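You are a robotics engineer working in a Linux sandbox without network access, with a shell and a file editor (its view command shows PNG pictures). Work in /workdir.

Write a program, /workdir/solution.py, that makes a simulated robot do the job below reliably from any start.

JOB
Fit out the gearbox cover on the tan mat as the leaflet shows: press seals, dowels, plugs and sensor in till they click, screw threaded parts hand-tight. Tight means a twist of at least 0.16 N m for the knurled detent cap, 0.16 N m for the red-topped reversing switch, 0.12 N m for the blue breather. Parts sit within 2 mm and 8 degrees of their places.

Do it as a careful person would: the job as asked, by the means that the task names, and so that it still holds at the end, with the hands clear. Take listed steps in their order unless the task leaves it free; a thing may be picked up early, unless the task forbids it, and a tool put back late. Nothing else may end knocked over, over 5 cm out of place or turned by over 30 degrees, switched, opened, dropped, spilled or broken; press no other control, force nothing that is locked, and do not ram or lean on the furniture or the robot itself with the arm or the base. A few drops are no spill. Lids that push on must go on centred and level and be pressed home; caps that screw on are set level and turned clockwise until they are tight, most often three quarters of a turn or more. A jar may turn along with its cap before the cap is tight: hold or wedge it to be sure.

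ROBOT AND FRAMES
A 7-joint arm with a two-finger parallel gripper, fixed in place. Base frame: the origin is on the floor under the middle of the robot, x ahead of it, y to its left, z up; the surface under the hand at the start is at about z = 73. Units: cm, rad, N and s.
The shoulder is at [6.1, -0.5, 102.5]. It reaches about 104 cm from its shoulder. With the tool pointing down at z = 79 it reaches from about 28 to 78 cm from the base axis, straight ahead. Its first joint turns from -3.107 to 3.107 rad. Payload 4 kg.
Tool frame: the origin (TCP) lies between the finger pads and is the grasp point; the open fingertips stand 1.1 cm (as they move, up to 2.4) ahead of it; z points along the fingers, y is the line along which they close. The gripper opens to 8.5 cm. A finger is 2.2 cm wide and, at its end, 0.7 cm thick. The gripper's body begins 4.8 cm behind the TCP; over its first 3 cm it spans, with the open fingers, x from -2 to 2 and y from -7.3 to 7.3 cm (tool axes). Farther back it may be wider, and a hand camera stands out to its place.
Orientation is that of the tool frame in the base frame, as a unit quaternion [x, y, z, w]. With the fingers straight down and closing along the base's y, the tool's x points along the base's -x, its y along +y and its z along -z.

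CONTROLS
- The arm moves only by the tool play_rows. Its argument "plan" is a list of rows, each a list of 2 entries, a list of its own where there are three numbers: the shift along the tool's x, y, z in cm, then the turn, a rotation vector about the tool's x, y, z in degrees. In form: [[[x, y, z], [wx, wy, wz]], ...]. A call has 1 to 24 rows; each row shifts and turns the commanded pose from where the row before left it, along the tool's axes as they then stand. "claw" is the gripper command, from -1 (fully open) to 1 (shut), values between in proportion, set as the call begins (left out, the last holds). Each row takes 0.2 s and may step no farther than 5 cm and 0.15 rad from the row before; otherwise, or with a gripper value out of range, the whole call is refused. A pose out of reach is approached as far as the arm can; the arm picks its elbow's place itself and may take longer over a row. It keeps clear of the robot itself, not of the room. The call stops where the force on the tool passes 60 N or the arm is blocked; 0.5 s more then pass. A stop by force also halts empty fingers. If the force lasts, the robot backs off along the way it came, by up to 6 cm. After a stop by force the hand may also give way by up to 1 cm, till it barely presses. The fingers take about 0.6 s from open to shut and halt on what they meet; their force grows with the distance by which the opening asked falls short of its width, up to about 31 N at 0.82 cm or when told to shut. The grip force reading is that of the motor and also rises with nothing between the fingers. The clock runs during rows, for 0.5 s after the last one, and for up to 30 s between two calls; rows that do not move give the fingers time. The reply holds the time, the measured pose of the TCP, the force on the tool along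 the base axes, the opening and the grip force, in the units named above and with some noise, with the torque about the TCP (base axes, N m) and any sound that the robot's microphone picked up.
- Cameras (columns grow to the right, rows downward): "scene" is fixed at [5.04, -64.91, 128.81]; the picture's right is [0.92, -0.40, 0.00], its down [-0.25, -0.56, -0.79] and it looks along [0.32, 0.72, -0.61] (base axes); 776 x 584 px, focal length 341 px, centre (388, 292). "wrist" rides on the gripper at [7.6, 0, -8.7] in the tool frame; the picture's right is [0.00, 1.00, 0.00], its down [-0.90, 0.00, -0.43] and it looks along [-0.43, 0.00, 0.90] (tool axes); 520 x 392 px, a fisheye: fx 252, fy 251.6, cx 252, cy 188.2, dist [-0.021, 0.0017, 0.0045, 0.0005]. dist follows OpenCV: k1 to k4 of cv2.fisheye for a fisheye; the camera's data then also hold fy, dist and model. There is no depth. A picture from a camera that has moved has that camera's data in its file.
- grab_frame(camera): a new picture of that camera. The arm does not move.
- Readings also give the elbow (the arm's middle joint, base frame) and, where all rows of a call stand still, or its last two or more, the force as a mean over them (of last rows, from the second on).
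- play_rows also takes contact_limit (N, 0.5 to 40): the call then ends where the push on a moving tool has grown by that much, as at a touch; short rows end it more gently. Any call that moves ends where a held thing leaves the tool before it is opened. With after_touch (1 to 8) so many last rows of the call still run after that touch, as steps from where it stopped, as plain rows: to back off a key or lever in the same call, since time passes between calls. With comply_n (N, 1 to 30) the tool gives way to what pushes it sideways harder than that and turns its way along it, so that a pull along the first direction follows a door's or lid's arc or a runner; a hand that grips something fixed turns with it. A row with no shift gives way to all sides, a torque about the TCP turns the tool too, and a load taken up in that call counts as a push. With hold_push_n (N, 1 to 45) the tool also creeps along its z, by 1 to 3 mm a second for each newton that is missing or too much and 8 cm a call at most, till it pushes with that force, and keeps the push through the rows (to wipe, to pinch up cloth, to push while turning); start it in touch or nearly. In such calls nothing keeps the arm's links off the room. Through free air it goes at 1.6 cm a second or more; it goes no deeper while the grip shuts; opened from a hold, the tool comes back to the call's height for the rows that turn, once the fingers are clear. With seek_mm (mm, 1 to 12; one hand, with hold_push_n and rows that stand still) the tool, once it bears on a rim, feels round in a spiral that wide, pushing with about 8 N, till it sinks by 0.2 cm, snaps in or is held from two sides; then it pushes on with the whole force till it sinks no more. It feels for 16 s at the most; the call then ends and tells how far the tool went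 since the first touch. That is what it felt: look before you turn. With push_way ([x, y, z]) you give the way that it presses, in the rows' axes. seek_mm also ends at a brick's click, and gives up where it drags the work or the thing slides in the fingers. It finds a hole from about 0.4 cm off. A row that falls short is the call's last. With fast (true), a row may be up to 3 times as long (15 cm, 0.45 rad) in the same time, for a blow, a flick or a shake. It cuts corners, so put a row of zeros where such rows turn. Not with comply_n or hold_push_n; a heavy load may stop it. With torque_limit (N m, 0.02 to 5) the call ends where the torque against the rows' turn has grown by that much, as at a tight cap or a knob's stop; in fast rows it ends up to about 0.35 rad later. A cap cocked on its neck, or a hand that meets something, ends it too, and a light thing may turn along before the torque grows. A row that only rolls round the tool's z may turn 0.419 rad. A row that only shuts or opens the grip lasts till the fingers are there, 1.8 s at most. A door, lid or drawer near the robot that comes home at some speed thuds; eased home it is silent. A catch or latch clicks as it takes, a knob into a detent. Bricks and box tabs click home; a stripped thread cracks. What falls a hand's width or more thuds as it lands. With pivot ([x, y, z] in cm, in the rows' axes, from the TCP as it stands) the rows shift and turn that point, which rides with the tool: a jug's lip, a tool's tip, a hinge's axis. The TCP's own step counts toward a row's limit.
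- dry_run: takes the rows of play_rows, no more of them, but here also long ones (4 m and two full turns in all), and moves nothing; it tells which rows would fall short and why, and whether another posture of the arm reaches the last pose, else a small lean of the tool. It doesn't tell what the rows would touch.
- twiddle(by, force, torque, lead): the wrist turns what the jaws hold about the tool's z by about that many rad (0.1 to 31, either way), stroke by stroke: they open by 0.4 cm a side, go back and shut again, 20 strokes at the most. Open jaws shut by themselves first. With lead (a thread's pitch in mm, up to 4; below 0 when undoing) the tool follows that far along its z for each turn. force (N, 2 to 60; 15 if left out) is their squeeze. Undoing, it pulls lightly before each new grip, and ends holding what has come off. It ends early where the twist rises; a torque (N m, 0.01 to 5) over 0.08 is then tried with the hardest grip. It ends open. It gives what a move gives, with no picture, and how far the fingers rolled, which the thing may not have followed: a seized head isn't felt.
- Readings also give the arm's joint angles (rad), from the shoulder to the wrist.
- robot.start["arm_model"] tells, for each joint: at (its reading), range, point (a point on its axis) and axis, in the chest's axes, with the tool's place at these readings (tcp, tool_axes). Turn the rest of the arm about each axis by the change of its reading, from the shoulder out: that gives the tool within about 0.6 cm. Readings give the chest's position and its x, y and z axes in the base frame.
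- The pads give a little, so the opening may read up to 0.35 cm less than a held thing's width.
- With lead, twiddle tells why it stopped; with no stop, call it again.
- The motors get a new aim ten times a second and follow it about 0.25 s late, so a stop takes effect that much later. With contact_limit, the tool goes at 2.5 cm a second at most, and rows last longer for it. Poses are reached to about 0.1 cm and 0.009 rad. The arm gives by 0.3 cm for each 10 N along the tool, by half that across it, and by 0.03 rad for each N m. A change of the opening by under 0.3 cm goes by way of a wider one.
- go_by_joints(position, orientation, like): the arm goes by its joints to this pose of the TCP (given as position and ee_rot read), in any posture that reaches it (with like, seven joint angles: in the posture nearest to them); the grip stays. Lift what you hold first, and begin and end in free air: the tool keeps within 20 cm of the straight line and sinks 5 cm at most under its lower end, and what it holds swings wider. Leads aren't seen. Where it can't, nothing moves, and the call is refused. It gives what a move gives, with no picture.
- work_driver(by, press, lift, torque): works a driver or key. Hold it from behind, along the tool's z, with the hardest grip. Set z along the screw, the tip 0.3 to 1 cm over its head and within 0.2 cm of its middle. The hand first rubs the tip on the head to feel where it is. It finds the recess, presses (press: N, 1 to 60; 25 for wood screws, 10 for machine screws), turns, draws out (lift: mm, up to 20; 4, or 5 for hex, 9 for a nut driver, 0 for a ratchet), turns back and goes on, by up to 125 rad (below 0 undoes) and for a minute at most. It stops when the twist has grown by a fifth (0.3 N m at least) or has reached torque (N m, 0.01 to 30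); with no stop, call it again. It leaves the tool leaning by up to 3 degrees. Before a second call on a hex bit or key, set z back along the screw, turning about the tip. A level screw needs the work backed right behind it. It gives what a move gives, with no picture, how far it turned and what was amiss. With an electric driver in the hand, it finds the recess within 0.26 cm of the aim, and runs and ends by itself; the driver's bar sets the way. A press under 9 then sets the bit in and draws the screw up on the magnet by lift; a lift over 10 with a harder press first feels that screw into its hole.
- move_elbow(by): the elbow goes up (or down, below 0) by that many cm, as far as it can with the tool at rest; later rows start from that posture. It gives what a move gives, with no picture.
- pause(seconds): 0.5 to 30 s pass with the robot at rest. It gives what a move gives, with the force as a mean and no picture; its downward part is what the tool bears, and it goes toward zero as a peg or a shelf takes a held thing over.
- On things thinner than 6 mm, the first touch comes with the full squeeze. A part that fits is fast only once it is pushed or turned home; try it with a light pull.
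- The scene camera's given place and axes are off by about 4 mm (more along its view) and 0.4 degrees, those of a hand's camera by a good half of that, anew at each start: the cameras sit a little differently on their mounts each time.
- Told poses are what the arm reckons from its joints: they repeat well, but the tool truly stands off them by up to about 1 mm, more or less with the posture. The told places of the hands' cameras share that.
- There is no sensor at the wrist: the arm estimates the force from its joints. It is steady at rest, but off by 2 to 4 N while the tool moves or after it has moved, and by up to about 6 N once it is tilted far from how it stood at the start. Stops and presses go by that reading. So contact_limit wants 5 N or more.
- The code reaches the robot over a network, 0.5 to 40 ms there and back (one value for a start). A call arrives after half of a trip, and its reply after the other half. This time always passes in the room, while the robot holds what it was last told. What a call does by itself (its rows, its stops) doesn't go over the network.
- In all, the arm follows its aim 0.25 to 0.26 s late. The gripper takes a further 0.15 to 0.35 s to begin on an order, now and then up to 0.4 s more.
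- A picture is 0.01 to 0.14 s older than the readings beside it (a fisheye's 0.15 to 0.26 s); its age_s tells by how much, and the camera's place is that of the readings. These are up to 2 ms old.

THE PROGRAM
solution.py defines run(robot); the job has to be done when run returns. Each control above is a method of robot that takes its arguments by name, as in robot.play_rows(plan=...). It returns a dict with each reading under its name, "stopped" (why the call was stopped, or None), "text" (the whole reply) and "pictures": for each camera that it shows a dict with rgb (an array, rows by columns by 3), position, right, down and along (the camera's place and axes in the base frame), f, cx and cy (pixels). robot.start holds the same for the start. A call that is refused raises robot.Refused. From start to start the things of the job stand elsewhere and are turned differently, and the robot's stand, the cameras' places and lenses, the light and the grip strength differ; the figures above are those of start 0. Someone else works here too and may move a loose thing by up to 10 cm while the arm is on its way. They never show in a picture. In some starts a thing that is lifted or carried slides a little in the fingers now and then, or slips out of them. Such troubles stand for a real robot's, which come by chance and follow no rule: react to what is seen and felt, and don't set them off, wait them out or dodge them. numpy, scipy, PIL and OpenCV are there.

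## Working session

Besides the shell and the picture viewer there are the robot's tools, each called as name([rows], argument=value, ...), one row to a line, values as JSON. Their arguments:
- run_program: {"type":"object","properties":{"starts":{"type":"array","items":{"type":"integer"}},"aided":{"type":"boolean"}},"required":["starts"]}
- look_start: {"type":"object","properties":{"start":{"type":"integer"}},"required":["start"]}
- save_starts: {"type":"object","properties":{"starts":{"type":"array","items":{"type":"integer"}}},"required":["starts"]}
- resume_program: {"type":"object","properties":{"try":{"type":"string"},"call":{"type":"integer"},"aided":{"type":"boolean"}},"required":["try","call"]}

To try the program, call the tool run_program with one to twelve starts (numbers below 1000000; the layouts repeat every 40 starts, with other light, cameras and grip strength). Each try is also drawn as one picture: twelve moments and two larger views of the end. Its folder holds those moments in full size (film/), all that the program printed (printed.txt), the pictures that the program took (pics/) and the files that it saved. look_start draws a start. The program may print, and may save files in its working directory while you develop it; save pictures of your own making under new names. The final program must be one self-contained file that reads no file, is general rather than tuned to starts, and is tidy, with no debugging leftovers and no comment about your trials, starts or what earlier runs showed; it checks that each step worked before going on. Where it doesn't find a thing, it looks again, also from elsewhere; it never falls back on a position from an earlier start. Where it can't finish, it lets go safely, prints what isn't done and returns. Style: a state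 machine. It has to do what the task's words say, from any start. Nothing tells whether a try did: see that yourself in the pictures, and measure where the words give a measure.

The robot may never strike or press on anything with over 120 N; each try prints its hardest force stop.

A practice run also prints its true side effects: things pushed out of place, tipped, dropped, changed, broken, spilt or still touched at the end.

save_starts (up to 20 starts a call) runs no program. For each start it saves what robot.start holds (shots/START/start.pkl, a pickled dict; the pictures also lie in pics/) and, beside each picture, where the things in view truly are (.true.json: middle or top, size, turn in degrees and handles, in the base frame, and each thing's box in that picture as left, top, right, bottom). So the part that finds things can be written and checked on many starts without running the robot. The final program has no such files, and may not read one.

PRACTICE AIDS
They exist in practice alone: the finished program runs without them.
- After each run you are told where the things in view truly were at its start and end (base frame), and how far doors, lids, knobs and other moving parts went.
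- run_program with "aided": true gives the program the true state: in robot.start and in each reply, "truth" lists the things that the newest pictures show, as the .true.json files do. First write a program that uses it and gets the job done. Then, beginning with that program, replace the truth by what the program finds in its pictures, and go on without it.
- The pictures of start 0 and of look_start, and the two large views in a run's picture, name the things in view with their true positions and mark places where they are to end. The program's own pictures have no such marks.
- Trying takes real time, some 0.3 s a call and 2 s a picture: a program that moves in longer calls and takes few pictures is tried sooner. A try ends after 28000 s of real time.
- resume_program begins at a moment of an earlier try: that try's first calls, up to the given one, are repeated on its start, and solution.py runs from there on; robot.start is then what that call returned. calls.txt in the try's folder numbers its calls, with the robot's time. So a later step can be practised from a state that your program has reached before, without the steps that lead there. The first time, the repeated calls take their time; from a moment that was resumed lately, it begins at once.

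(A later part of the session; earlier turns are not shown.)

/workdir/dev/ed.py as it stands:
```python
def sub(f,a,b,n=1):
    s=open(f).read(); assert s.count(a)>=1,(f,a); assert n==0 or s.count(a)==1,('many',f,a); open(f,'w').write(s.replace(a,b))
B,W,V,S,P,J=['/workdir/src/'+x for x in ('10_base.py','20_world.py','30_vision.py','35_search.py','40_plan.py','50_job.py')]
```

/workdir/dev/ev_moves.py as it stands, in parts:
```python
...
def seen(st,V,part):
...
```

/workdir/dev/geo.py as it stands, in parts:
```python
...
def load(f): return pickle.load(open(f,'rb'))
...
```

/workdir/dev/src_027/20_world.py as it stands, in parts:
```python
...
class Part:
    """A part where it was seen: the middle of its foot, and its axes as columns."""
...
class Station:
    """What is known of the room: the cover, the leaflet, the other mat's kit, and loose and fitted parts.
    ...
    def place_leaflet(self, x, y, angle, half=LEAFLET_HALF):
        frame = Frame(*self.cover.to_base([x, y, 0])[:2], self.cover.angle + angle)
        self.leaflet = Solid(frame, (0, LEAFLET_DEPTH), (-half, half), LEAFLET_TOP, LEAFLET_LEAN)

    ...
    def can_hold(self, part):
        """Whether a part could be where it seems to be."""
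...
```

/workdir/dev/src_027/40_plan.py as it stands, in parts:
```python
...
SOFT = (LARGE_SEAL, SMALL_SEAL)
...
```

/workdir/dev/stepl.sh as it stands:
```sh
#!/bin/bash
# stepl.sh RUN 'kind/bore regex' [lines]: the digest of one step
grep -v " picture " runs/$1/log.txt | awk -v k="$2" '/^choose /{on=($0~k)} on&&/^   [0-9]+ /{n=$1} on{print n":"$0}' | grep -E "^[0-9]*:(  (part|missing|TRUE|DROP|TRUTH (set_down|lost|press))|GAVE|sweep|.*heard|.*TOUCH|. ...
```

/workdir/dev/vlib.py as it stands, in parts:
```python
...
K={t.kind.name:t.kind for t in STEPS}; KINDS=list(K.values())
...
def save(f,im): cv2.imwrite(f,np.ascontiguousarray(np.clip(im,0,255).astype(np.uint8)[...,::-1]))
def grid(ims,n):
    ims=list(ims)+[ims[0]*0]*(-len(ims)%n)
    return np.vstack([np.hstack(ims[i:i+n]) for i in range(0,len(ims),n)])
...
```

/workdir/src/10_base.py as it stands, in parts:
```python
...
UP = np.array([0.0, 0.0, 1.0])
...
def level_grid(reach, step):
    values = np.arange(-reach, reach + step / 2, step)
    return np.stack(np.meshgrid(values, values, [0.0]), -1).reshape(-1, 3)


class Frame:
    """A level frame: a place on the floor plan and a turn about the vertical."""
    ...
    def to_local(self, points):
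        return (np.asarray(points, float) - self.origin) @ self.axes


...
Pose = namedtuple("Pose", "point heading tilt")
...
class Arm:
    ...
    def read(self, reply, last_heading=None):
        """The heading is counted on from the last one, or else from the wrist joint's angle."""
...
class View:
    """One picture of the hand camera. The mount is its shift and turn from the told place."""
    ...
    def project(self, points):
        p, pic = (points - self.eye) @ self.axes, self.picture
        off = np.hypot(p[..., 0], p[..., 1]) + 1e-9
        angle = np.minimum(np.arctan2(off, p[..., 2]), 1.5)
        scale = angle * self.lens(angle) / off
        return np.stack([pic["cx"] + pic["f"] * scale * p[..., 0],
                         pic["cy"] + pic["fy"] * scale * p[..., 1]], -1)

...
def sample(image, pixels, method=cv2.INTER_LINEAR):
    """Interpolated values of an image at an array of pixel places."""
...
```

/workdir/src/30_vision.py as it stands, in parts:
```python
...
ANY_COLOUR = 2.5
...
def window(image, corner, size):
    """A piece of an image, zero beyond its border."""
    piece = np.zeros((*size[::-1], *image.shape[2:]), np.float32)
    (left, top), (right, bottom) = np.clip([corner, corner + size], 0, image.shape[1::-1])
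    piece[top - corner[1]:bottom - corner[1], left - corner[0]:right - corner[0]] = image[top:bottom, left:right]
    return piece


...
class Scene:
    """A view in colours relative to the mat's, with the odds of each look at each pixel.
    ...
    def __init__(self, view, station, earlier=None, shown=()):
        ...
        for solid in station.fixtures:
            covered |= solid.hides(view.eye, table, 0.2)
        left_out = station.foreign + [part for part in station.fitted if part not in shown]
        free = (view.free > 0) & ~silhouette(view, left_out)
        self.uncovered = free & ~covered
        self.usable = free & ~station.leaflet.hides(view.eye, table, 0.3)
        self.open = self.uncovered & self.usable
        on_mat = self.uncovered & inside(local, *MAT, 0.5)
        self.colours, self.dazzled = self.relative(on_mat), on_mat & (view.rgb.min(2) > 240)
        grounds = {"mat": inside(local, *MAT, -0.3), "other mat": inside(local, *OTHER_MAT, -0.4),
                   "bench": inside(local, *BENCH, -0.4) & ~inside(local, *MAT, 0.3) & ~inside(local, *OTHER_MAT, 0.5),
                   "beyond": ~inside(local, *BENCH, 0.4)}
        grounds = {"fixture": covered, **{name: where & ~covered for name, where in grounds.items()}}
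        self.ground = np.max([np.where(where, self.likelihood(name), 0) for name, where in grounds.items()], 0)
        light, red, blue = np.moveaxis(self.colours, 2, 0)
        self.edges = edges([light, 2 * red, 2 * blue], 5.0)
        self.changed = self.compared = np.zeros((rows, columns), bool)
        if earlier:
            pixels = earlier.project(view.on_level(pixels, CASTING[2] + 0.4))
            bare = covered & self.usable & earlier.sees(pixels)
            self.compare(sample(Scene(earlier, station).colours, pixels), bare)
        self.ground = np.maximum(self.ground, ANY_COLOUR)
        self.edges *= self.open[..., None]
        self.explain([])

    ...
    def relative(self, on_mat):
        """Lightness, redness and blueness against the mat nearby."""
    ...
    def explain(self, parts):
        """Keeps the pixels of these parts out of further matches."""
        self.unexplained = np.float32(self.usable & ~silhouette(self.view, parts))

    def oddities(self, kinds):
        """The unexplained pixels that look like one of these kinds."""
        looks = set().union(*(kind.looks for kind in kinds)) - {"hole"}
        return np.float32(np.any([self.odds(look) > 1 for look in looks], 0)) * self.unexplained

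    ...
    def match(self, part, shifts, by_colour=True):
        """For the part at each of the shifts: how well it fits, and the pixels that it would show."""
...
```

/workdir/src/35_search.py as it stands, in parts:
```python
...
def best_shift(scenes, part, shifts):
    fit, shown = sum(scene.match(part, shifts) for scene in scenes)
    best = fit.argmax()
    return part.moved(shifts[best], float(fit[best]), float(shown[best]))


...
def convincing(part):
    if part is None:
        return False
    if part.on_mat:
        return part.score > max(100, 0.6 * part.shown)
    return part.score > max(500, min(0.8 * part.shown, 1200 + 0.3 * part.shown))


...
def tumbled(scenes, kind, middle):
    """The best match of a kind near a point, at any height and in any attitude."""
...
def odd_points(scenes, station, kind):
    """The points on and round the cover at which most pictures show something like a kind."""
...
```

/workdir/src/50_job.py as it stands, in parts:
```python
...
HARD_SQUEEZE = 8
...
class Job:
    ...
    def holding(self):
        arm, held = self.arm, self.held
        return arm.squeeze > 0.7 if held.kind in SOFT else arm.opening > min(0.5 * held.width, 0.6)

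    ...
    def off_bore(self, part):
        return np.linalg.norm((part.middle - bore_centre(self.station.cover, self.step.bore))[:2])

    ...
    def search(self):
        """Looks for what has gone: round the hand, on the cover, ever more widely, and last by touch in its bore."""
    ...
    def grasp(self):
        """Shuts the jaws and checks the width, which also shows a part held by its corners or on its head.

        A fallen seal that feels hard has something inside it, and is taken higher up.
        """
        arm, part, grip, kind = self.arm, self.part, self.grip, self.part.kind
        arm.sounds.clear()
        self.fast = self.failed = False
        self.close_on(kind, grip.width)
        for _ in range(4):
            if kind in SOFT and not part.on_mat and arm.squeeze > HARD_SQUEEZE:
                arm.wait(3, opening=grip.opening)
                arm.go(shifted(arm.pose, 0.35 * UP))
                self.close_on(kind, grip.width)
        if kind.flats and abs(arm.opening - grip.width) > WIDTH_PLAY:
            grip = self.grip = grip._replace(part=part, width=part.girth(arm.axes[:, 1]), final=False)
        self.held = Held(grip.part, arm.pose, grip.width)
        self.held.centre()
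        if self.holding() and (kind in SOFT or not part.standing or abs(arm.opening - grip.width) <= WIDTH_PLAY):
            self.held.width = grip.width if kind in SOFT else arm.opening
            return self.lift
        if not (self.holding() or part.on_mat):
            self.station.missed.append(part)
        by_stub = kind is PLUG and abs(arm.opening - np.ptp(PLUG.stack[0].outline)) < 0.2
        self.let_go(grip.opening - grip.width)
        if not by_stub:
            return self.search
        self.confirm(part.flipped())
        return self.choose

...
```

```bash
cd /workdir; dev/stepl.sh 029_start301 'small oil' 200 | grep -vE 'picture|claw.: -1.0' | cut -c1-170 | head -50; cat dev/see.py
```

```text
104:  part [41.13 20.89 73.  ] axis [-0. -0.  1.] q 1.93 grip cost 0.00 w 4.5 open 6.0 tilt 0
111:   111 t198 11  p[56.27, 17.45, 82.18] f[-1, -1, 1] w3.19 g0.1 stopped in row 10: the held thing left the tool
126:  odd [(small oil se, [52.1, 17.1, 77.0], [0.18, -0.01, 0.98], 15609, 11135)]
128:  part [52.01 17.1  76.47] axis [ 0.18 -0.01  0.98] q 1.40 grip cost 1.79 w 4.5 open 6.0 tilt 0
155:  odd [(small oil se, [52.0, 17.0, 76.8], [0.13, -0.0, 0.99], 15596, 10952)]
158:  part [51.94 17.04 76.23] axis [ 0.13 -0.    0.99] q 1.42 grip cost 1.91 w 4.5 open 6.0 tilt 0
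169:   169 t330 4  p[52.01, 16.94, 80.64] f[0, 0, 3] w3.19 g1.0 stopped in row 3: the held thing left the tool
196:  odd [(small oil se, [52.3, 16.9, 76.9], [0.03, -0.05, 1.0], 15998, 11070)]
200:  part [52.26 16.97 76.33] axis [ 0.03 -0.05  1.  ] q 1.45 grip cost 1.84 w 4.5 open 6.0 tilt 0
212:   212 t416 4  p[52.28, 16.97, 80.6] f[-1, 1, 2] w3.16 g0.1 stopped in row 3: the held thing left the tool
227:  odd [(small oil se, [52.4, 16.7, 77.2], [0.21, -0.03, 0.98], 15929, 11489)]
229:  part [52.29 16.69 76.69] axis [ 0.21 -0.03  0.98] q 1.39 grip cost 1.92 w 4.5 open 6.0 tilt -10
290:  missing [small oil seal] odd []
370:  missing [small oil seal] odd []
436:GAVE UP it was not found
436:  odd []
"""see.py RUN n0 n1 x y z: crops round a point of the pictures between two calls."""
exec(open('/workdir/dev/vlib.py').read())
def crops(run,n0,n1,c,n=56,most=8):
    d=pickle.load(open(f'/workdir/runs/{run}/data.pkl','rb')); ims=[]
    for i,x in enumerate(d['D']):
        if n0<=x['n']<=n1:
            v=View(x['pic'],types.SimpleNamespace(point=x['point'],axes=x['axes'],opening=x['opening'],pose=None),d['mount']); u,w=v.project(np.array(c))
            if 0<u<520 and 0<w<340: im=crop(v,types.SimpleNamespace(middle=np.array(c)),n,2.5,[]); cv2.putText(im,str(x['n']),(4,16),0,0.5,(255,0,0)); cv2.circle(im,(int(n*2.5),int(n*2.5)),2,(255,0,255),-1); ims.append(im)
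    return (ims+[ims[0]*0]*most)[:most]
if __name__=='__main__':
    ims=[]
    for a in sys.argv[1:]:
        r,n0,n1,x,y,z=a.split(','); ims+=crops(r,int(n0),int(n1),[float(x),float(y),float(z)],most=5)
    save('/tmp/a.png',grid(ims,5))
```

```bash
cd /workdir; export OMP_NUM_THREADS=1; python dev/see.py 029_start296,140,151,53.4,23.7,78.1 029_start301,116,126,51.9,17.0,77 029_start301,217,227,51.9,17.0,77 029_start301,236,250,51.9,17.0,77; grep -n "^   \(10[4-9]\|11[0-3]\|12[7-9]\|13[0-9]\|14[0-2]\|15[6-9]\|16[0-9]\|17[0-2]\|19[7-9]\|20[0-9]\|21[0-3]\|22[89]\|23[0-6]\) t" runs/029_start301/log.txt | cut -d: -f2- | cut -c1-150 | sed "s/[{}']//g"
```

```text
   104 t189 6 claw: -0.41 p[41.15, 20.98, 81.49] f[1, -1, 1] w6.01 g0.0 
   106 t191 1 claw: -0.41 p[41.17, 20.9, 79.64] f[1, 0, -1] w6.01 g0.1 
   107 t192 1  p[41.19, 20.88, 77.74] f[1, 1, -1] w6.01 g0.0 
   108 t193 5 contact_limit: 10 p[41.11, 20.91, 75.62] f[0, 1, 0] w6.01 g0.1 
   109 t195 3 claw: 0.25 p[41.12, 20.94, 75.68] f[1, 0, 2] w3.25 g6.0 
   110 t196 4  p[41.06, 20.97, 78.64] f[0, 0, 1] w3.19 g6.3 
   111 t198 11  p[56.27, 17.45, 82.18] f[-1, -1, 1] w3.19 g0.1 stopped in row 10: the held thing left the tool; the commanded pose is now the measured
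   112 t200 5  p[56.12, 17.59, 82.18] f[0, 0, 1] w3.19 g0.1 
   113 t201 1  p[56.15, 17.62, 85.19] f[0, 0, 0] w3.19 g0.0 
   128 t247 6 claw: -0.41 p[52.08, 17.15, 84.97] f[-1, 2, 0] w6.04 g0.0 
   129 t248 1 claw: -0.41 p[52.12, 17.12, 83.08] f[0, 3, 0] w6.04 g0.1 
   130 t249 1  p[52.03, 17.0, 81.23] f[0, 1, 0] w6.04 g0.0 
   131 t250 5 contact_limit: 10 p[52.13, 17.17, 78.98] f[2, 0, 0] w6.04 g0.0 
   132 t251 1  p[52.1, 17.08, 79.07] f[2, 0, -1] w6.04 g0.2 
   133 t252 3 claw: 0.25 p[52.12, 17.06, 79.05] f[2, -1, -1] w4.5 g38.7 
   134 t254 3 claw: -0.41 p[52.12, 17.06, 79.05] f[2, -1, -1] w5.95 g0.0 
   135 t255 1  p[52.08, 17.03, 79.38] f[3, 0, 0] w5.95 g0.1 
   136 t256 3 claw: 0.25 p[52.07, 17.07, 79.42] f[3, 0, 1] w4.5 g38.9 
   137 t258 3 claw: -0.41 p[52.07, 17.07, 79.42] f[1, 0, 0] w6.08 g0.1 
   138 t259 1  p[52.04, 17.09, 79.76] f[1, 1, -1] w6.08 g0.0 
   139 t260 3 claw: 0.25 p[52.1, 17.08, 79.84] f[2, 1, 2] w3.16 g0.5 
   140 t262 3 claw: -0.41 p[52.1, 17.08, 79.75] f[2, 1, -1] w6.08 g0.1 
   141 t263 2  p[52.06, 17.05, 81.81] f[2, 2, 0] w6.08 g0.0 
   142 t264 2  p[52.07, 17.1, 83.83] f[1, 2, 0] w6.08 g0.1 
   157 t315 24 claw: -0.41 p[51.96, 17.1, 84.71] f[-1, 0, 1] w6.04 g0.1 
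   158 t316 2 claw: -0.41 p[51.98, 17.06, 84.72] f[-1, 0, 1] w6.04 g0.1 
   159 t317 1 claw: -0.41 p[51.98, 16.99, 82.81] f[-1, 0, 1] w6.04 g0.2 
   160 t318 1  p[52.07, 17.1, 80.93] f[0, 0, 1] w6.04 g0.1 
   161 t319 5 contact_limit: 10 p[51.96, 17.01, 78.81] f[0, -1, 1] w6.04 g0.1 
   162 t321 3 claw: 0.25 p[51.95, 17.02, 78.82] f[0, -1, 1] w4.53 g38.8 
   163 t322 3 claw: -0.41 p[51.94, 17.02, 78.81] f[0, 0, 1] w6.01 g0.1 
   164 t323 1  p[51.93, 17.02, 79.18] f[-1, 0, 0] w6.01 g0.1 
   165 t325 3 claw: 0.25 p[51.96, 17.02, 79.23] f[0, 0, 0] w4.5 g39.2 
   166 t326 3 claw: -0.41 p[51.95, 17.01, 79.22] f[-1, 1, 1] w6.08 g0.1 
   167 t327 1  p[51.97, 17.03, 79.56] f[-1, 1, 1] w6.08 g0.0 
   168 t329 3 claw: 0.25 p[52.03, 17.03, 79.84] f[-1, 0, 5] w3.25 g2.6 
   169 t330 4  p[52.01, 16.94, 80.64] f[0, 0, 3] w3.19 g1.0 stopped in row 3: the held thing left the tool; the commanded pose is now the measured one
   170 t333 15  p[41.08, 18.42, 79.24] f[0, 0, 0] w3.16 g0.0 
   171 t335 5  p[41.13, 18.43, 79.31] f[1, 0, 0] w3.16 g0.0 
   172 t336 1  p[41.13, 18.42, 82.31] f[1, -1, -2] w3.16 g0.0 
   198 t397 8  p[46.22, 11.65, 103.87] f[1, 0, 0] w8.53 g0.0 
   199 t399 go_by_joints  p[46.31, 11.7, 104.01] f[1, 2, 0] w8.53 g0.0 
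   200 t401 7 claw: -0.41 p[52.26, 17.01, 84.91] f[-1, 0, 0] w6.01 g0.1 
   201 t402 1 claw: -0.41 p[52.25, 16.98, 82.88] f[-1, 0, 1] w6.01 g0.0 
   202 t403 1  p[52.3, 16.95, 81.11] f[-1, 1, 2] w6.01 g0.0 
   203 t404 5 contact_limit: 10 p[52.26, 16.86, 78.89] f[-1, 2, 1] w6.01 g0.2 
   204 t405 1  p[52.24, 16.99, 78.95] f[-1, 1, 1] w6.01 g0.0 
   205 t407 3 claw: 0.25 p[52.3, 16.92, 78.98] f[-1, 1, 1] w4.5 g39.2 
   206 t408 3 claw: -0.41 p[52.3, 16.92, 78.98] f[-1, 1, 0] w6.01 g0.0 
   207 t409 1  p[52.31, 16.93, 79.3] f[0, 1, 1] w6.01 g0.0 
   208 t410 3 claw: 0.25 p[52.31, 16.93, 79.29] f[-1, 2, 1] w4.5 g38.5 
   209 t412 3 claw: -0.41 p[52.31, 16.93, 79.29] f[-1, 1, 1] w6.04 g0.0 
   210 t413 1  p[52.34, 16.92, 79.63] f[0, 2, 0] w6.04 g0.1 
   211 t414 3 claw: 0.25 p[52.1, 17.2, 79.82] f[-4, 2, 6] w3.29 g3.6 
   212 t416 4  p[52.28, 16.97, 80.6] f[-1, 1, 2] w3.16 g0.1 stopped in row 3: the held thing left the tool; the commanded pose is now the measured one
   213 t417 5  p[52.28, 17.0, 80.6] f[-1, 1, 2] w3.16 g0.1 
   229 t467 20 claw: -0.41 p[53.39, 16.18, 85.2] f[0, 0, -1] w6.01 g0.1 
   230 t467 1 claw: -0.41 p[53.1, 16.36, 83.3] f[1, 0, -1] w6.01 g0.1 
   231 t468 1  p[52.87, 16.41, 81.49] f[1, -1, -2] w6.01 g0.0 
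   232 t470 5 contact_limit: 10 p[52.48, 16.69, 79.31] f[-1, 0, 0] w6.01 g0.1 
   233 t470 1  p[52.55, 16.59, 79.32] f[-1, 0, 0] w6.01 g0.0 
   234 t471 1  p[52.4, 16.63, 79.38] f[-1, -1, 0] w6.01 g0.0 
   235 t472 1  p[52.55, 16.56, 79.31] f[-2, -1, 0] w6.01 g0.1 
   236 t474 3 claw: 0.25 p[52.55, 16.57, 79.31] f[-1, -1, 0] w4.5 g39.2 
```

View /tmp/a.png

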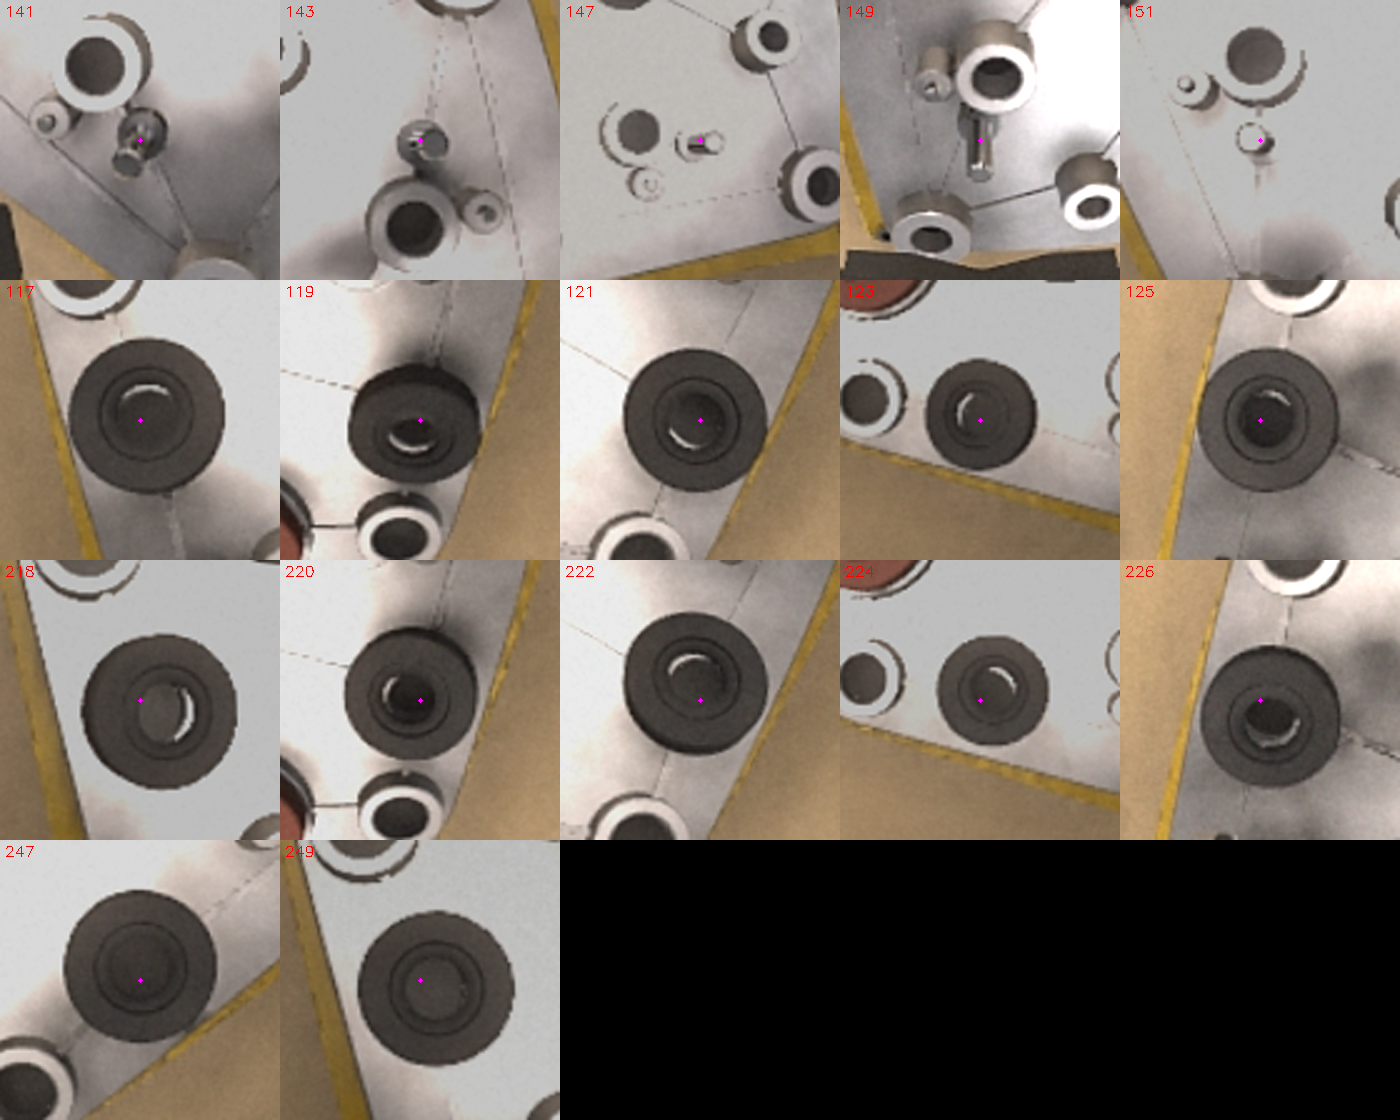

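```bash
cd /workdir; python - <<'E'
import glob,re
for f in sorted(glob.glob('runs/0[12][0-9]_*/log.txt')):
    L=open(f).read().split('\n')
    for i,l in enumerate(L):
        if l.startswith('grasp') and 'seal' in l:
            m=re.search(r'w([\d.]+) g([\d.]+)',L[i+1])
            if m and float(m.group(2))>12:
                part=next(x for x in L[i::-1] if x.startswith('  part'))[7:].split(' q')[0]
                out=[]
                for x in L[i+1:i+16]:
                    m=re.search(r'([\d.]+)\] f\[(.*?)\] w([\d.]+) g([\d.]+)(.*)',x)
                    if m: out.append(f"{m.group(1)}/{m.group(2).split(',')[-1].strip()}/w{m.group(3)}/g{m.group(4)}{'!' if 'stopped' in m.group(5) else ''}")
                    elif re.match('[a-z]',x): out.append(x.split()[0])
                print(f[5:17],l.split()[1],re.sub(r'\s+',' ',part),' '.join(out[:8]))
E
```

```text
024_start184 large [48.35 25.53 78.07] axis [-0.26 0.25 0.93] 79.86/2/w5.31/g19.8 lift take_out 81.92/-4/w5.27/g19.3 set_down 77.61/-4/w5.27/g19.1 76.54/0/w5.27/g19.1! 76.53/0/w6.89/g0.0
024_start184 large [38.29 34.74 73. ] axis [0. 0. 1.] 75.32/0/w5.65/g22.2 lift 78.39/-2/w5.27/g17.7 carry 80.63/-1/w4.28/g3.7! set_in 80.33/0/w4.43/g0.0 80.36/-2/w4.43/g0.2
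024_start184 large [38.49 34.58 73. ] axis [0. 0. 1.] 75.34/0/w5.75/g22.2 lift 78.36/-3/w5.0/g12.7 carry 82.55/-3/w5.0/g12.7 set_in 80.37/-1/w5.04/g12.8 work_on
024_start187 large [42.08 30.44 76.25] axis [ 0.07 -0.01 1. ] 78.6/1/w5.67/g42.9 lift 81.59/-2/w4.5/g2.9 set_down 78.12/-1/w4.5/g3.1 76.18/0/w4.5/g2.5 75.64/2/w4.5/g3.7 75.53/0/w6.88/g0.1
025_start264 large [48.75 26.03 77.41] axis [0.19 0.18 0.96] 79.16/2/w4.84/g17.7 lift take_out 81.82/-3/w4.84/g16.9 set_down 77.7/0/w4.84/g17.4 76.87/0/w3.71/g8.0! 76.84/0/w6.87/g0.1
025_start264 large [38.65 34.89 73. ] axis [0. 0. 1.] 75.32/1/w5.71/g35.5 lift 78.37/-1/w4.32/g3.8! carry 82.49/-1/w4.35/g0.0 lost 82.5/-1/w4.35/g0.1 85.5/0/w4.35/g0.0
025_start264 large [39.61 34.43 74.09] axis [ 0.36 -0.12 0.92] 75.63/1/w5.63/g35.3 lift 78.62/-2/w4.29/g4.1 set_down 77.9/0/w4.29/g4.2 76.96/1/w4.29/g4.6! 76.96/1/w6.96/g0.0 78.75/-1/w6.96/g0.0
025_start264 large [38.18 35.11 73. ] axis [0. 0. 1.] 75.63/5/w5.48/g34.3 lift 78.35/-1/w5.48/g34.4 carry 82.76/-2/w5.48/g34.4 set_in 80.67/-2/w5.48/g34.5 80.72/-2/w5.48/g33.6
025_start265 large [42.49 32.67 77.08] axis [ 0.37 -0.06 0.93] 78.76/2/w5.72/g33.4 lift take_out stuck 78.76/1/w6.6/g0.0 80.56/0/w6.6/g0.1 82.37/0/w6.6/g0.0 press
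025_start266 large [51.28 43.92 77.58] axis [-0.24 0.26 0.93] 79.11/2/w5.67/g33.1 lift take_out stuck 79.11/1/w6.57/g0.0 81.1/0/w6.57/g0.0 83.07/0/w6.57/g0.1 press
025_start267 large [44.76 36.45 77.63] axis [-0.33 0.21 0.92] 79.22/3/w5.36/g42.0 lift take_out stuck 79.12/1/w6.59/g0.0 81.17/-2/w6.59/g0.0 83.16/-2/w6.59/g0.2 press
025_start268 large [51.26 35.6 76.81] axis [-0.77 -0.39 -0.5 ] 78.53/4/w4.93/g16.5 lift take_out 81.85/0/w4.79/g11.0 set_down 83.82/0/w4.4/g0.1! lost 83.78/0/w4.4/g0.0
025_start270 large [38.96 36.26 77.26] axis [ 0.41 -0.01 0.91] 78.8/0/w5.59/g36.0 lift take_out stuck 78.81/0/w6.59/g0.1 80.32/0/w6.59/g0.1 81.85/0/w6.59/g0.2 press
025_start271 large [54.62 25.63 77.36] axis [-0.71 0.29 -0.65] 78.62/1/w5.72/g29.1 lift take_out stuck 78.62/1/w6.59/g0.1 80.47/-1/w6.59/g0.2 82.16/0/w6.59/g0.1 press
025_start272 large [49.81 33.84 76.4 ] axis [-0.45 -0.5 0.74] 78.91/1/w4.84/g16.3 lift take_out 79.66/0/w4.75/g1.7! stuck 79.63/1/w6.64/g0.0 81.27/0/w6.64/g0.0 82.96/0/w6.64/g0.0
025_start272 large [49.9 33.9 76.27] axis [-0.53 -0.53 0.67] 78.64/2/w5.61/g39.9 lift take_out stuck 78.59/0/w6.6/g0.2 79.76/0/w6.6/g0.1 80.92/0/w6.6/g0.2 press
025_start272 large [39.53 43.72 73. ] axis [0. 0. 1.] 75.43/1/w5.68/g40.5 lift 78.4/-1/w4.75/g13.9 carry 82.6/-2/w4.69/g11.8 set_in 80.56/-1/w4.69/g11.6 work_on
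025_start272 large [49.93 33.93 76.23] axis [-0.49 -0.54 0.69] 78.28/2/w5.68/g39.9 lift take_out stuck 78.28/1/w6.56/g0.0 80.24/0/w6.56/g0.0 82.32/0/w6.56/g0.1 press
025_start273 large [51.63 43.61 77.67] axis [-0.22 0.18 0.96] 79.32/3/w5.24/g34.7 lift take_out stuck 79.31/2/w6.65/g0.1 81.22/0/w6.65/g0.0 83.19/-1/w6.65/g0.1 press
026_start264 large [47.56 24.78 77.43] axis [-0.32 -0.27 0.91] 79.08/0/w5.68/g36.6 79.08/0/w7.19/g0.0 79.44/0/w7.19/g0.1 79.45/1/w5.68/g35.6 79.45/0/w7.19/g0.1 79.79/0/w7.19/g0.0 79.79/0/w5.68/g36.1 79.79/0/w7.19/g0.1
026_start264 large [47.56 24.92 77.24] axis [-0.29 -0.18 0.94] 78.93/2/w5.68/g36.0 78.82/1/w7.19/g0.0 79.24/2/w7.19/g0.1 79.23/3/w5.68/g35.7 79.23/2/w7.25/g0.1 79.59/2/w7.25/g0.1 79.67/4/w5.51/g33.2 79.57/1/w7.28/g0.0
026_start264 large [47.32 25.12 77.47] axis [-0.42 -0.14 0.9 ] 79.06/1/w5.63/g36.1 79.06/1/w7.25/g0.1 79.48/0/w7.25/g0.0 79.49/1/w5.63/g35.8 79.39/0/w7.25/g0.0 79.77/1/w7.25/g0.0 79.78/0/w5.63/g36.0 79.78/1/w7.25/g0.0
026_start267 large [45.88 36.59 77.74] axis [ 0.44 0.54 -0.72] 79.01/0/w5.6/g42.7 78.99/0/w8.0/g0.0 79.32/-2/w8.0/g0.1 79.32/0/w5.6/g43.0 79.32/-1/w8.0/g0.0 79.71/-1/w8.0/g0.0 79.73/0/w5.57/g42.8 79.72/0/w7.96/g0.0
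026_start273 small [60.53 41.43 76.2 ] axis [0.92 0.38 0.09] 78.67/4/w4.51/g34.6 78.59/1/w5.56/g0.0 78.93/1/w5.56/g0.1 79.21/3/w3.76/g19.8 78.9/0/w5.56/g0.1 79.29/0/w5.56/g0.0 79.3/0/w3.79/g21.3 79.3/0/w5.52/g0.0
026_start273 small [44.66 26.35 73. ] axis [0. 0. 1.] 75.57/3/w4.49/g35.0 lift 78.58/-1/w4.28/g32.2 carry 82.65/-2/w4.24/g31.8 set_in 80.45/2/w4.24/g32.2 80.57/0/w4.2/g32.4
029_start301 small [52.01 17.1 76.47] axis [ 0.18 -0.01 0.98] 79.05/-1/w4.5/g38.7 79.05/-1/w5.95/g0.0 79.38/0/w5.95/g0.1 79.42/1/w4.5/g38.9 79.42/0/w6.08/g0.1 79.76/-1/w6.08/g0.0 79.84/2/w3.16/g0.5 79.75/-1/w6.08/g0.1
029_start301 small [51.94 17.04 76.23] axis [ 0.13 -0. 0.99] 78.82/1/w4.53/g38.8 78.81/1/w6.01/g0.1 79.18/0/w6.01/g0.1 79.23/0/w4.5/g39.2 79.22/1/w6.08/g0.1 79.56/1/w6.08/g0.0 79.84/5/w3.25/g2.6 lift
029_start301 small [52.26 16.97 76.33] axis [ 0.03 -0.05 1. ] 78.98/1/w4.5/g39.2 78.98/0/w6.01/g0.0 79.3/1/w6.01/g0.0 79.29/1/w4.5/g38.5 79.29/1/w6.04/g0.0 79.63/0/w6.04/g0.1 79.82/6/w3.29/g3.6 lift
029_start301 small [52.29 16.69 76.69] axis [ 0.21 -0.03 0.98] 79.31/0/w4.5/g39.2 79.31/0/w6.01/g0.0 79.69/-1/w5.95/g0.1 79.69/0/w4.43/g38.6 79.69/0/w6.04/g0.0 80.0/-1/w6.04/g0.0 80.01/0/w3.25/g0.0 80.05/-1/w6.04/g0.2
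```

```bash
cd /workdir; export OMP_NUM_THREADS=1; cat dev/ev_fallen.py; cat >> dev/vlib.py <<'E'
def search_scenes(run,n,d=None):
    """Station, kind and the 2 round + 5 compared scenes of the first search after call n (with the later bare views)."""
    d=d or pickle.load(open(f'/workdir/runs/{run}/data.pkl','rb')); D=d['D']
    i=next(i for i,x in enumerate(D) if x['n']>n and x['tag']=='search')
    mk=lambda x: View(x['pic'],types.SimpleNamespace(point=x['point'],axes=x['axes'],opening=x['opening'],pose=Pose(*x['pose'])),d['mount'])
    x=D[i]; st=Station(Frame(*d['cover'])); st.place_leaflet(*d['leaflet'])
    st.loose=[Part(K[m],f,a) for m,f,a in x['loose']]; st.fitted=[Part(K[m],f,a) for m,f,a in x['fitted']]
    later=[y for y in D[:i] if y['tag']=='next_step']; bare=later[-5:] or [y for y in D if y['tag']=='survey'][:5]
    shown=st.fitted[:len(later[-1]['fitted'])] if later else []
    sc=[Scene(mk(y),st) for y in D[i:i+2]]+[Scene(mk(y),st,mk(b),shown) for y,b in zip(D[i+2:i+7],bare)]
    return st,K[x['step'][0]],sc
E
cat > /tmp/t.py <<'E'
exec(open('/workdir/dev/vlib.py').read())
def show(t,p): print('  ',t,p and (p.middle.round(1).tolist(),p.axes[:,2].round(2).tolist(),round(p.score),round(p.shown),p.on_mat,convincing(p)))
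st,k,sc=search_scenes('029_start296',136); c=np.array([53.4,23.7,78.1]); P=Part(k,c-1.9*UP)
for s in sc: s.explain(st.loose)
print([p.round(1).tolist() for p in odd_points(sc,st,k)])
show('true',best_shift(sc,P,level_grid(0.4,0.05))); show('tumb',tumbled(sc,k,c))
print([ (round(float(s.match(P,np.zeros((1,3)))[0,0])),round(float(s.match(P,np.zeros((1,3)),False)[0,0])),round(float(s.match(P,np.zeros((1,3)))[1,0]))) for s in sc])
print('oddness',sum(sample(cv2.GaussianBlur(s.oddities([k]),(0,0),6),s.view.project(c[None])) for s in sc))
ims=[];n=44
for f in (lambda s:s.view.rgb,lambda s:np.dstack([s.changed,s.oddities([k]),s.open*0.4])*255):
    for s in sc[2:]:
        ims.append(cv2.resize(window(f(s),(s.view.project(c)-n).round().astype(int),np.array([2*n,2*n])),None,fx=3,fy=3,interpolation=cv2.INTER_NEAREST))
save('/tmp/a.png',grid(ims,5))
E
python /tmp/t.py
```

```text
"""Re-runs the first search after each deliberate drop of the given runs; prints the misses."""
exec(open('/workdir/dev/vlib.py').read())
import re
from multiprocessing import Pool
cv2.setNumThreads(1)
def one(c):
    run,n=c
    try: st,k,t,sc=search_at(run,n)
    except Exception as e: return None
    for s in sc[2:]: pass
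    f=find_fallen(sc,st,k); s=f'{run[:3]}/{run.split("start")[1]} {n} {k.name[-14:]:14} '
    if not t: return s+'unseen '+(f'PHANTOM {f.middle.round(1)} {f.score:.0f} {f.shown:.0f}' if f else '')
    c=np.array(t['centre']); s+=f"{st.cover.to_local(c).round(1)} tilt {t['tilt']:3} "
    if not f: return s+'NOT FOUND'
    tilt=np.degrees(np.arccos(np.clip(f.axes[2,2],-1,1))); d=abs(tilt-t['tilt'])
    if k.reversible: d=min(d,abs(180-tilt-t['tilt']))
    if np.linalg.norm(f.middle-c)>(1.1 if k is SENSOR else 0.6) or d>25: return s+f"err {np.round(f.middle-c,1)} tilt {tilt:.0f} q {f.score/max(1,f.shown):.2f} mat {f.on_mat}"
    return ''
cases=[]
for run in sorted(glob.glob('/workdir/runs/'+sys.argv[1])):
    n=0
    for l in open(run+'/log.txt'):
        m=re.match(r'   (\d+) ',l)
        if m: n=int(m[1])
        if 'DROP cover' in l: cases.append((run.split('/')[-1],n))
with Pool(2) as P: R=P.map(one,cases,1)
print(len(R),'cases'); print('\n'.join(r for r in R if r))
[[40.9, 21.4, 74.7], [53.4, 23.5, 77.6], [44.0, 22.5, 79.0]]
   true ([53.2, 23.7, 78.1], [0.0, 0.0, 1.0], 655, 1210, np.False_, False)
   tumb ([53.3, 23.7, 78.3], [0.0, 0.0, 1.0], 666, 1218, np.False_, False)
[(0, 0, 0), (0, 0, 0), (306, 64, 315), (0, 0, 0), (13, 64, 229), (136, 58, 341), (-75, 60, 317)]
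oddness [0.89739615]
```

View /tmp/a.png

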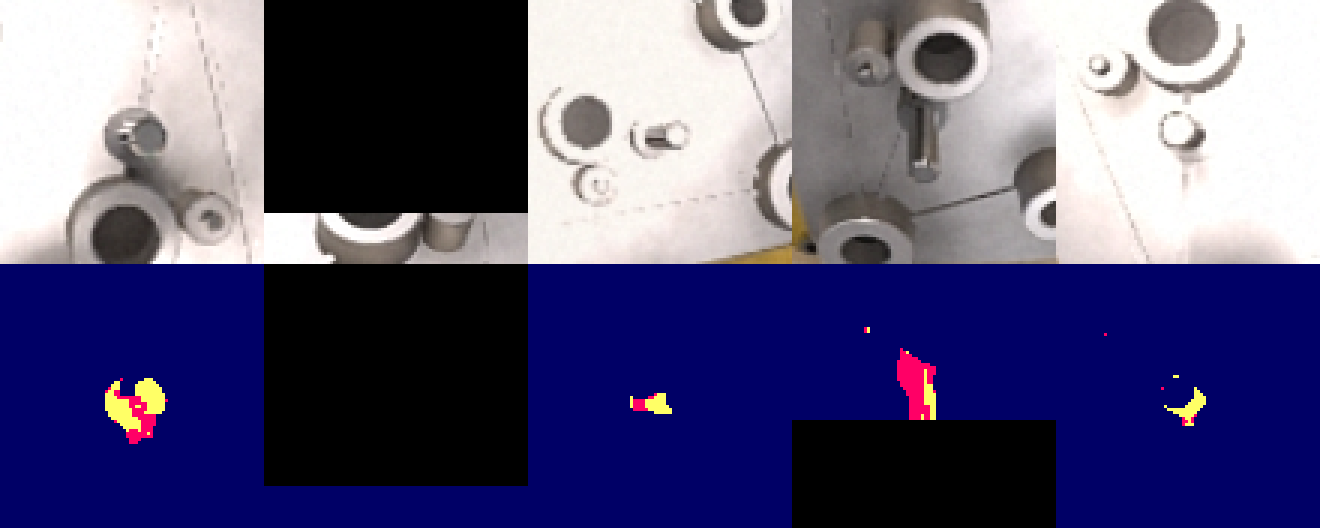

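```bash
cd /workdir; export OMP_NUM_THREADS=1; cat > /tmp/e.py <<'E'
exec(open('/workdir/dev/ed.py').read())
sub(J,'''        if not (self.holding() or part.on_mat):
            self.station.missed.append(part)
''','')
sub(J,'''        A fallen seal that feels hard has something inside it, and is taken higher up.''','''        A seal that feels hard at its bore has its bearing inside it, and is taken higher up.''')
sub(J,"if kind in SOFT and not part.on_mat and arm.squeeze > HARD_SQUEEZE:","if kind in SOFT and self.off_bore(part) < 2 and arm.squeeze > HARD_SQUEEZE:")
sub(V,"self.colours, self.dazzled = self.relative(on_mat), on_mat & (view.rgb.min(2) > 240)","self.colours = self.relative(on_mat)")
sub(V,'''        self.ground = np.maximum(self.ground, ANY_COLOUR)
''','''        self.dazzled = (on_mat | self.compared) & (view.rgb.min(2) > 240)
        self.ground = np.maximum(self.ground, ANY_COLOUR)
''')
E
python /tmp/e.py; python /tmp/t.py; cat > dev/ev_weak.py <<'E'
"""Candidates of the cover views in each step's first search: true ones and phantoms."""
exec(open('/workdir/dev/vlib.py').read())
from multiprocessing import Pool
cv2.setNumThreads(1)
def one(run):
    d=pickle.load(open(f'/workdir/runs/{run}/data.pkl','rb')); D=d['D']; out=[]; seen=set()
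    for i,x in enumerate(D):
        if x['tag']!='search' or D[i-1]['tag']=='search' or x['step'] in seen or len(D)<i+7: continue
        seen.add(x['step']); st,k,sc=search_scenes(run,x['n']-1,d)
        for s in sc: s.explain(st.loose)
        T=[t for y in D[i:i+7] for t in y['truth'] or [] if t['name']==k.name and all(np.linalg.norm(p.middle-t['centre'])>1.2 for p in st.loose+st.fitted if p.kind is k)]
        c=np.array(T[0]['centre']) if T else None; fits=[f for f in (tumbled(sc,k,p) for p in odd_points(sc,st,k)) if f and st.can_hold(f)]
        R=[(bool(c is not None and np.linalg.norm(f.middle-c)<1.5),round(f.score),round(f.shown),bool(f.on_mat),bool(convincing(f)),st.cover.to_local(f.middle).round(1).tolist()) for f in fits]
        out.append((run,x['n'],k.name,None if c is None else st.cover.to_local(c).round(1).tolist(),bool(x['truth']),R))
    return out
with Pool(2) as P: R=sum(P.map(one,[r.split('/')[-1] for a in sys.argv[1:] for r in sorted(glob.glob('/workdir/runs/'+a))],1),[])
pickle.dump(R,open('/tmp/weak.pkl','wb')); print(len(R))
E
time python dev/ev_weak.py '027_*' '029_*' '024_*'
```

```text
[[40.9, 21.4, 74.7], [53.4, 23.5, 77.6], [44.0, 22.5, 79.0]]
   true ([53.2, 23.7, 78.1], [0.0, 0.0, 1.0], 853, 1210, np.False_, False)
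   tumb ([53.3, 23.7, 78.3], [0.0, 0.0, 1.0], 872, 1216, np.False_, False)
[(0, 0, 0), (0, 0, 0), (322, 64, 315), (0, 0, 0), (51, 64, 229), (136, 58, 341), (112, 60, 317)]
oddness [0.89739615]
141
real	9m12.333s
user	17m45.931s
sys	0m3.682s
```

```bash
cd /workdir; python - <<'E'
import pickle,numpy as np
R=pickle.load(open('/tmp/weak.pkl','rb'))
print('weak true / missing true on the cover:')
for run,n,k,c,aided,F in R:
    if c and abs(c[0])<11 and abs(c[1])<17:
        t=[f for f in F if f[0]]
        if not t or not any(f[4] for f in t) or max(f[1] for f in t)<1200: print(' ',run[1:3],run[9:],n,k[-12:],c,[f[1:5] for f in t],'best other',max([f[1] for f in F if not f[0]],default=None))
print('phantoms off the mat, q>0.3:')
for run,n,k,c,aided,F in R:
    for f in F:
        if not f[0] and not f[3] and f[1]>max(200,0.3*f[2]) and (aided or not f[4]): print(' ',run[1:3],run[9:],n,k[-12:],'true',c,f[1],f[2],f[4],f[5])
E
```

```text
weak true / missing true on the cover:
  27 275 140 all oil seal [3.2, 2.0, 77.9] [] best other None
  27 277 136 rge oil seal [0.2, 8.9, 77.9] [] best other None
  27 279 226 all oil seal [-5.3, 12.0, 77.3] [] best other None
  27 279 300 tent plunger [3.8, 0.6, 79.5] [(1379, 2261, False, False)] best other 77
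  24 184 42 ball bearing [0.2, 8.9, 77.0] [(2764, 9713, False, False)] best other -3167
  24 191 65 ball bearing [0.2, 8.7, 77.0] [] best other 1080
phantoms off the mat, q>0.3:
  27 181 98 rge oil seal true [1.7, -27.8, 73.6] 971 1162 True [0.8, -21.8, 79.6]
  27 181 98 rge oil seal true [1.7, -27.8, 73.6] 2061 1039 True [1.4, -26.2, 75.3]
  27 186 38 ball bearing true [4.0, 24.4, 73.8] 2977 5875 True [3.3, 23.8, 76.0]
  27 186 804 speed sensor true [3.1, -16.7, 74.1] 1350 1034 True [1.8, -11.0, 77.7]
  27 191 322 d detent cap true [10.2, -12.0, 74.6] 3637 2985 True [9.4, -11.4, 77.2]
  27 191 322 d detent cap true [10.2, -12.0, 74.6] 2829 2772 True [8.8, -10.9, 78.8]
  27 191 903 ow port plug true [-0.4, -16.8, 74.5] 2452 3895 True [-0.5, -16.0, 76.4]
  27 192 408 tent plunger true [-1.0, -10.6, 76.8] 726 826 True [8.4, 12.8, 76.6]
  27 192 408 tent plunger true [-1.0, -10.6, 76.8] 706 875 True [8.2, 12.6, 77.0]
  27 274 261 etent spring true [10.8, -7.5, 73.7] 609 1476 False [10.1, -6.9, 76.4]
  27 275 316 lue breather true [7.1, -16.6, 74.1] 3934 3951 True [6.3, -15.5, 76.4]
  27 275 440 rsing switch true [-4.7, -11.5, 78.9] 5493 2698 True [-5.3, -12.6, 76.3]
  27 277 243 all oil seal true None 1256 1630 False [4.0, 18.7, 80.0]
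  27 279 845 hollow dowel true [10.1, -10.2, 73.7] 1567 924 True [-6.3, 13.7, 78.3]
  27 279 845 hollow dowel true [10.1, -10.2, 73.7] 1580 932 True [-6.3, 13.6, 78.3]
  29 296 139 tent plunger true None 852 1197 False [-2.7, -5.9, 78.3]
  29 298 73 ball bearing true None 329 1046 False [-8.6, -17.2, 80.5]
  29 298 73 ball bearing true None 881 2602 False [-11.7, -23.0, 76.4]
  24 180 118 all oil seal true [-12.7, -22.2, 73.6] 1685 2961 False [-11.9, -20.4, 78.3]
  24 180 486 lue breather true [-7.2, 17.4, 74.3] 1375 2782 False [-5.9, 14.5, 78.9]
  24 180 1048 hollow dowel true [7.7, -16.2, 73.7] 682 885 False [5.7, -14.1, 79.0]
  24 181 105 ball bearing true [-2.4, -22.3, 75.1] 3065 2684 True [-2.4, -20.7, 76.9]
  24 181 268 all oil seal true [3.6, 0.5, 77.9] 7153 3591 True [4.1, 0.1, 76.3]
  24 181 603 hollow dowel true [-2.4, 18.4, 73.7] 744 1551 False [-2.3, 17.0, 76.9]
  24 183 760 ow port plug true [3.1, 21.3, 73.8] 2096 2126 True [3.0, 19.8, 75.9]
  24 184 974 rsing switch true [1.2, -16.9, 74.3] 2257 2177 True [0.7, -11.6, 78.8]
  24 184 974 rsing switch true [1.2, -16.9, 74.3] 2275 1974 True [0.9, -12.0, 77.3]
  24 186 193 tent plunger true [-14.7, -24.4, 73.6] 883 486 True [-10.9, 2.5, 75.8]
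  24 186 399 lue breather true [10.8, 2.7, 74.1] 1332 1173 True [10.0, 2.6, 75.9]
  24 187 443 d detent cap true [10.4, 7.6, 74.6] 924 1477 False [9.5, 7.3, 78.8]
  24 187 592 lue breather true [10.7, -8.3, 74.6] 3309 2705 True [8.9, -8.1, 76.9]
  24 187 843 hollow dowel true [-6.8, 16.3, 73.7] 1305 1155 True [-6.1, 15.0, 76.9]
  24 189 287 tent plunger true [10.0, -7.0, 74.0] 475 1184 False [8.8, -6.8, 79.2]
  24 189 287 tent plunger true [10.0, -7.0, 74.0] 234 145 False [10.3, -5.3, 80.7]
  24 189 813 hollow dowel true [10.8, -20.8, 73.7] 1475 978 True [10.0, -20.0, 75.8]
  24 190 417 etent spring true [11.0, -2.4, 73.7] 518 718 False [10.2, -2.8, 78.7]
  24 191 118 ball bearing true [-16.4, -7.2, 73.7] 1628 3138 False [-9.7, -1.7, 76.0]
  24 191 118 ball bearing true [-16.4, -7.2, 73.7] 1117 1954 False [-15.1, -7.3, 75.9]
  24 192 43 ball bearing true [5.7, 18.2, 73.8] 1769 4280 False [4.1, 14.3, 79.1]
  24 192 554 etent spring true [11.3, -12.5, 73.7] 1093 870 True [10.7, -11.8, 75.9]
  24 192 718 lue breather true [-8.5, -16.1, 74.1] 4221 3673 True [-7.6, -15.2, 76.4]
```

```bash
cd /workdir; export OMP_NUM_THREADS=1; sed -i "s/search_scenes('029_start296',136); c=np.array(\[53.4,23.7,78.1\]); P=Part(k,c-1.9\*UP)/search_scenes('027_start279',225); c=st.cover.to_base([-5.3,12,77.3]); P=Part(k,c-.55*UP); print([(p.kind.name[:10],st.cover.to_local(p.middle).round(1).tolist()) for p in st.loose+st.fitted if np.linalg.norm(p.middle-c)<9],st.can_hold(P),st.can_hold(tumbled(sc,k,c)))/" /tmp/t.py; python /tmp/t.py
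```

```text
[('large ball', [0.2, 8.8, 77.0]), ('large oil ', [0.2, 8.8, 77.5])] True False
[[49.8, 24.5, 74.7], [47.0, 23.1, 73.7], [47.3, 26.2, 73.7]]
   true ([49.3, 23.9, 77.3], [0.0, 0.0, 1.0], 12091, 7395, np.False_, True)
   tumb ([48.5, 24.3, 75.4], [0.15, -0.31, 0.94], 10088, 6443, np.False_, True)
[(0, 0, 0), (0, 0, 0), (0, 0, 0), (4231, 563, 2666), (1781, 261, 1151), (4527, 549, 2748), (775, 205, 845)]
oddness [1.462832]
```

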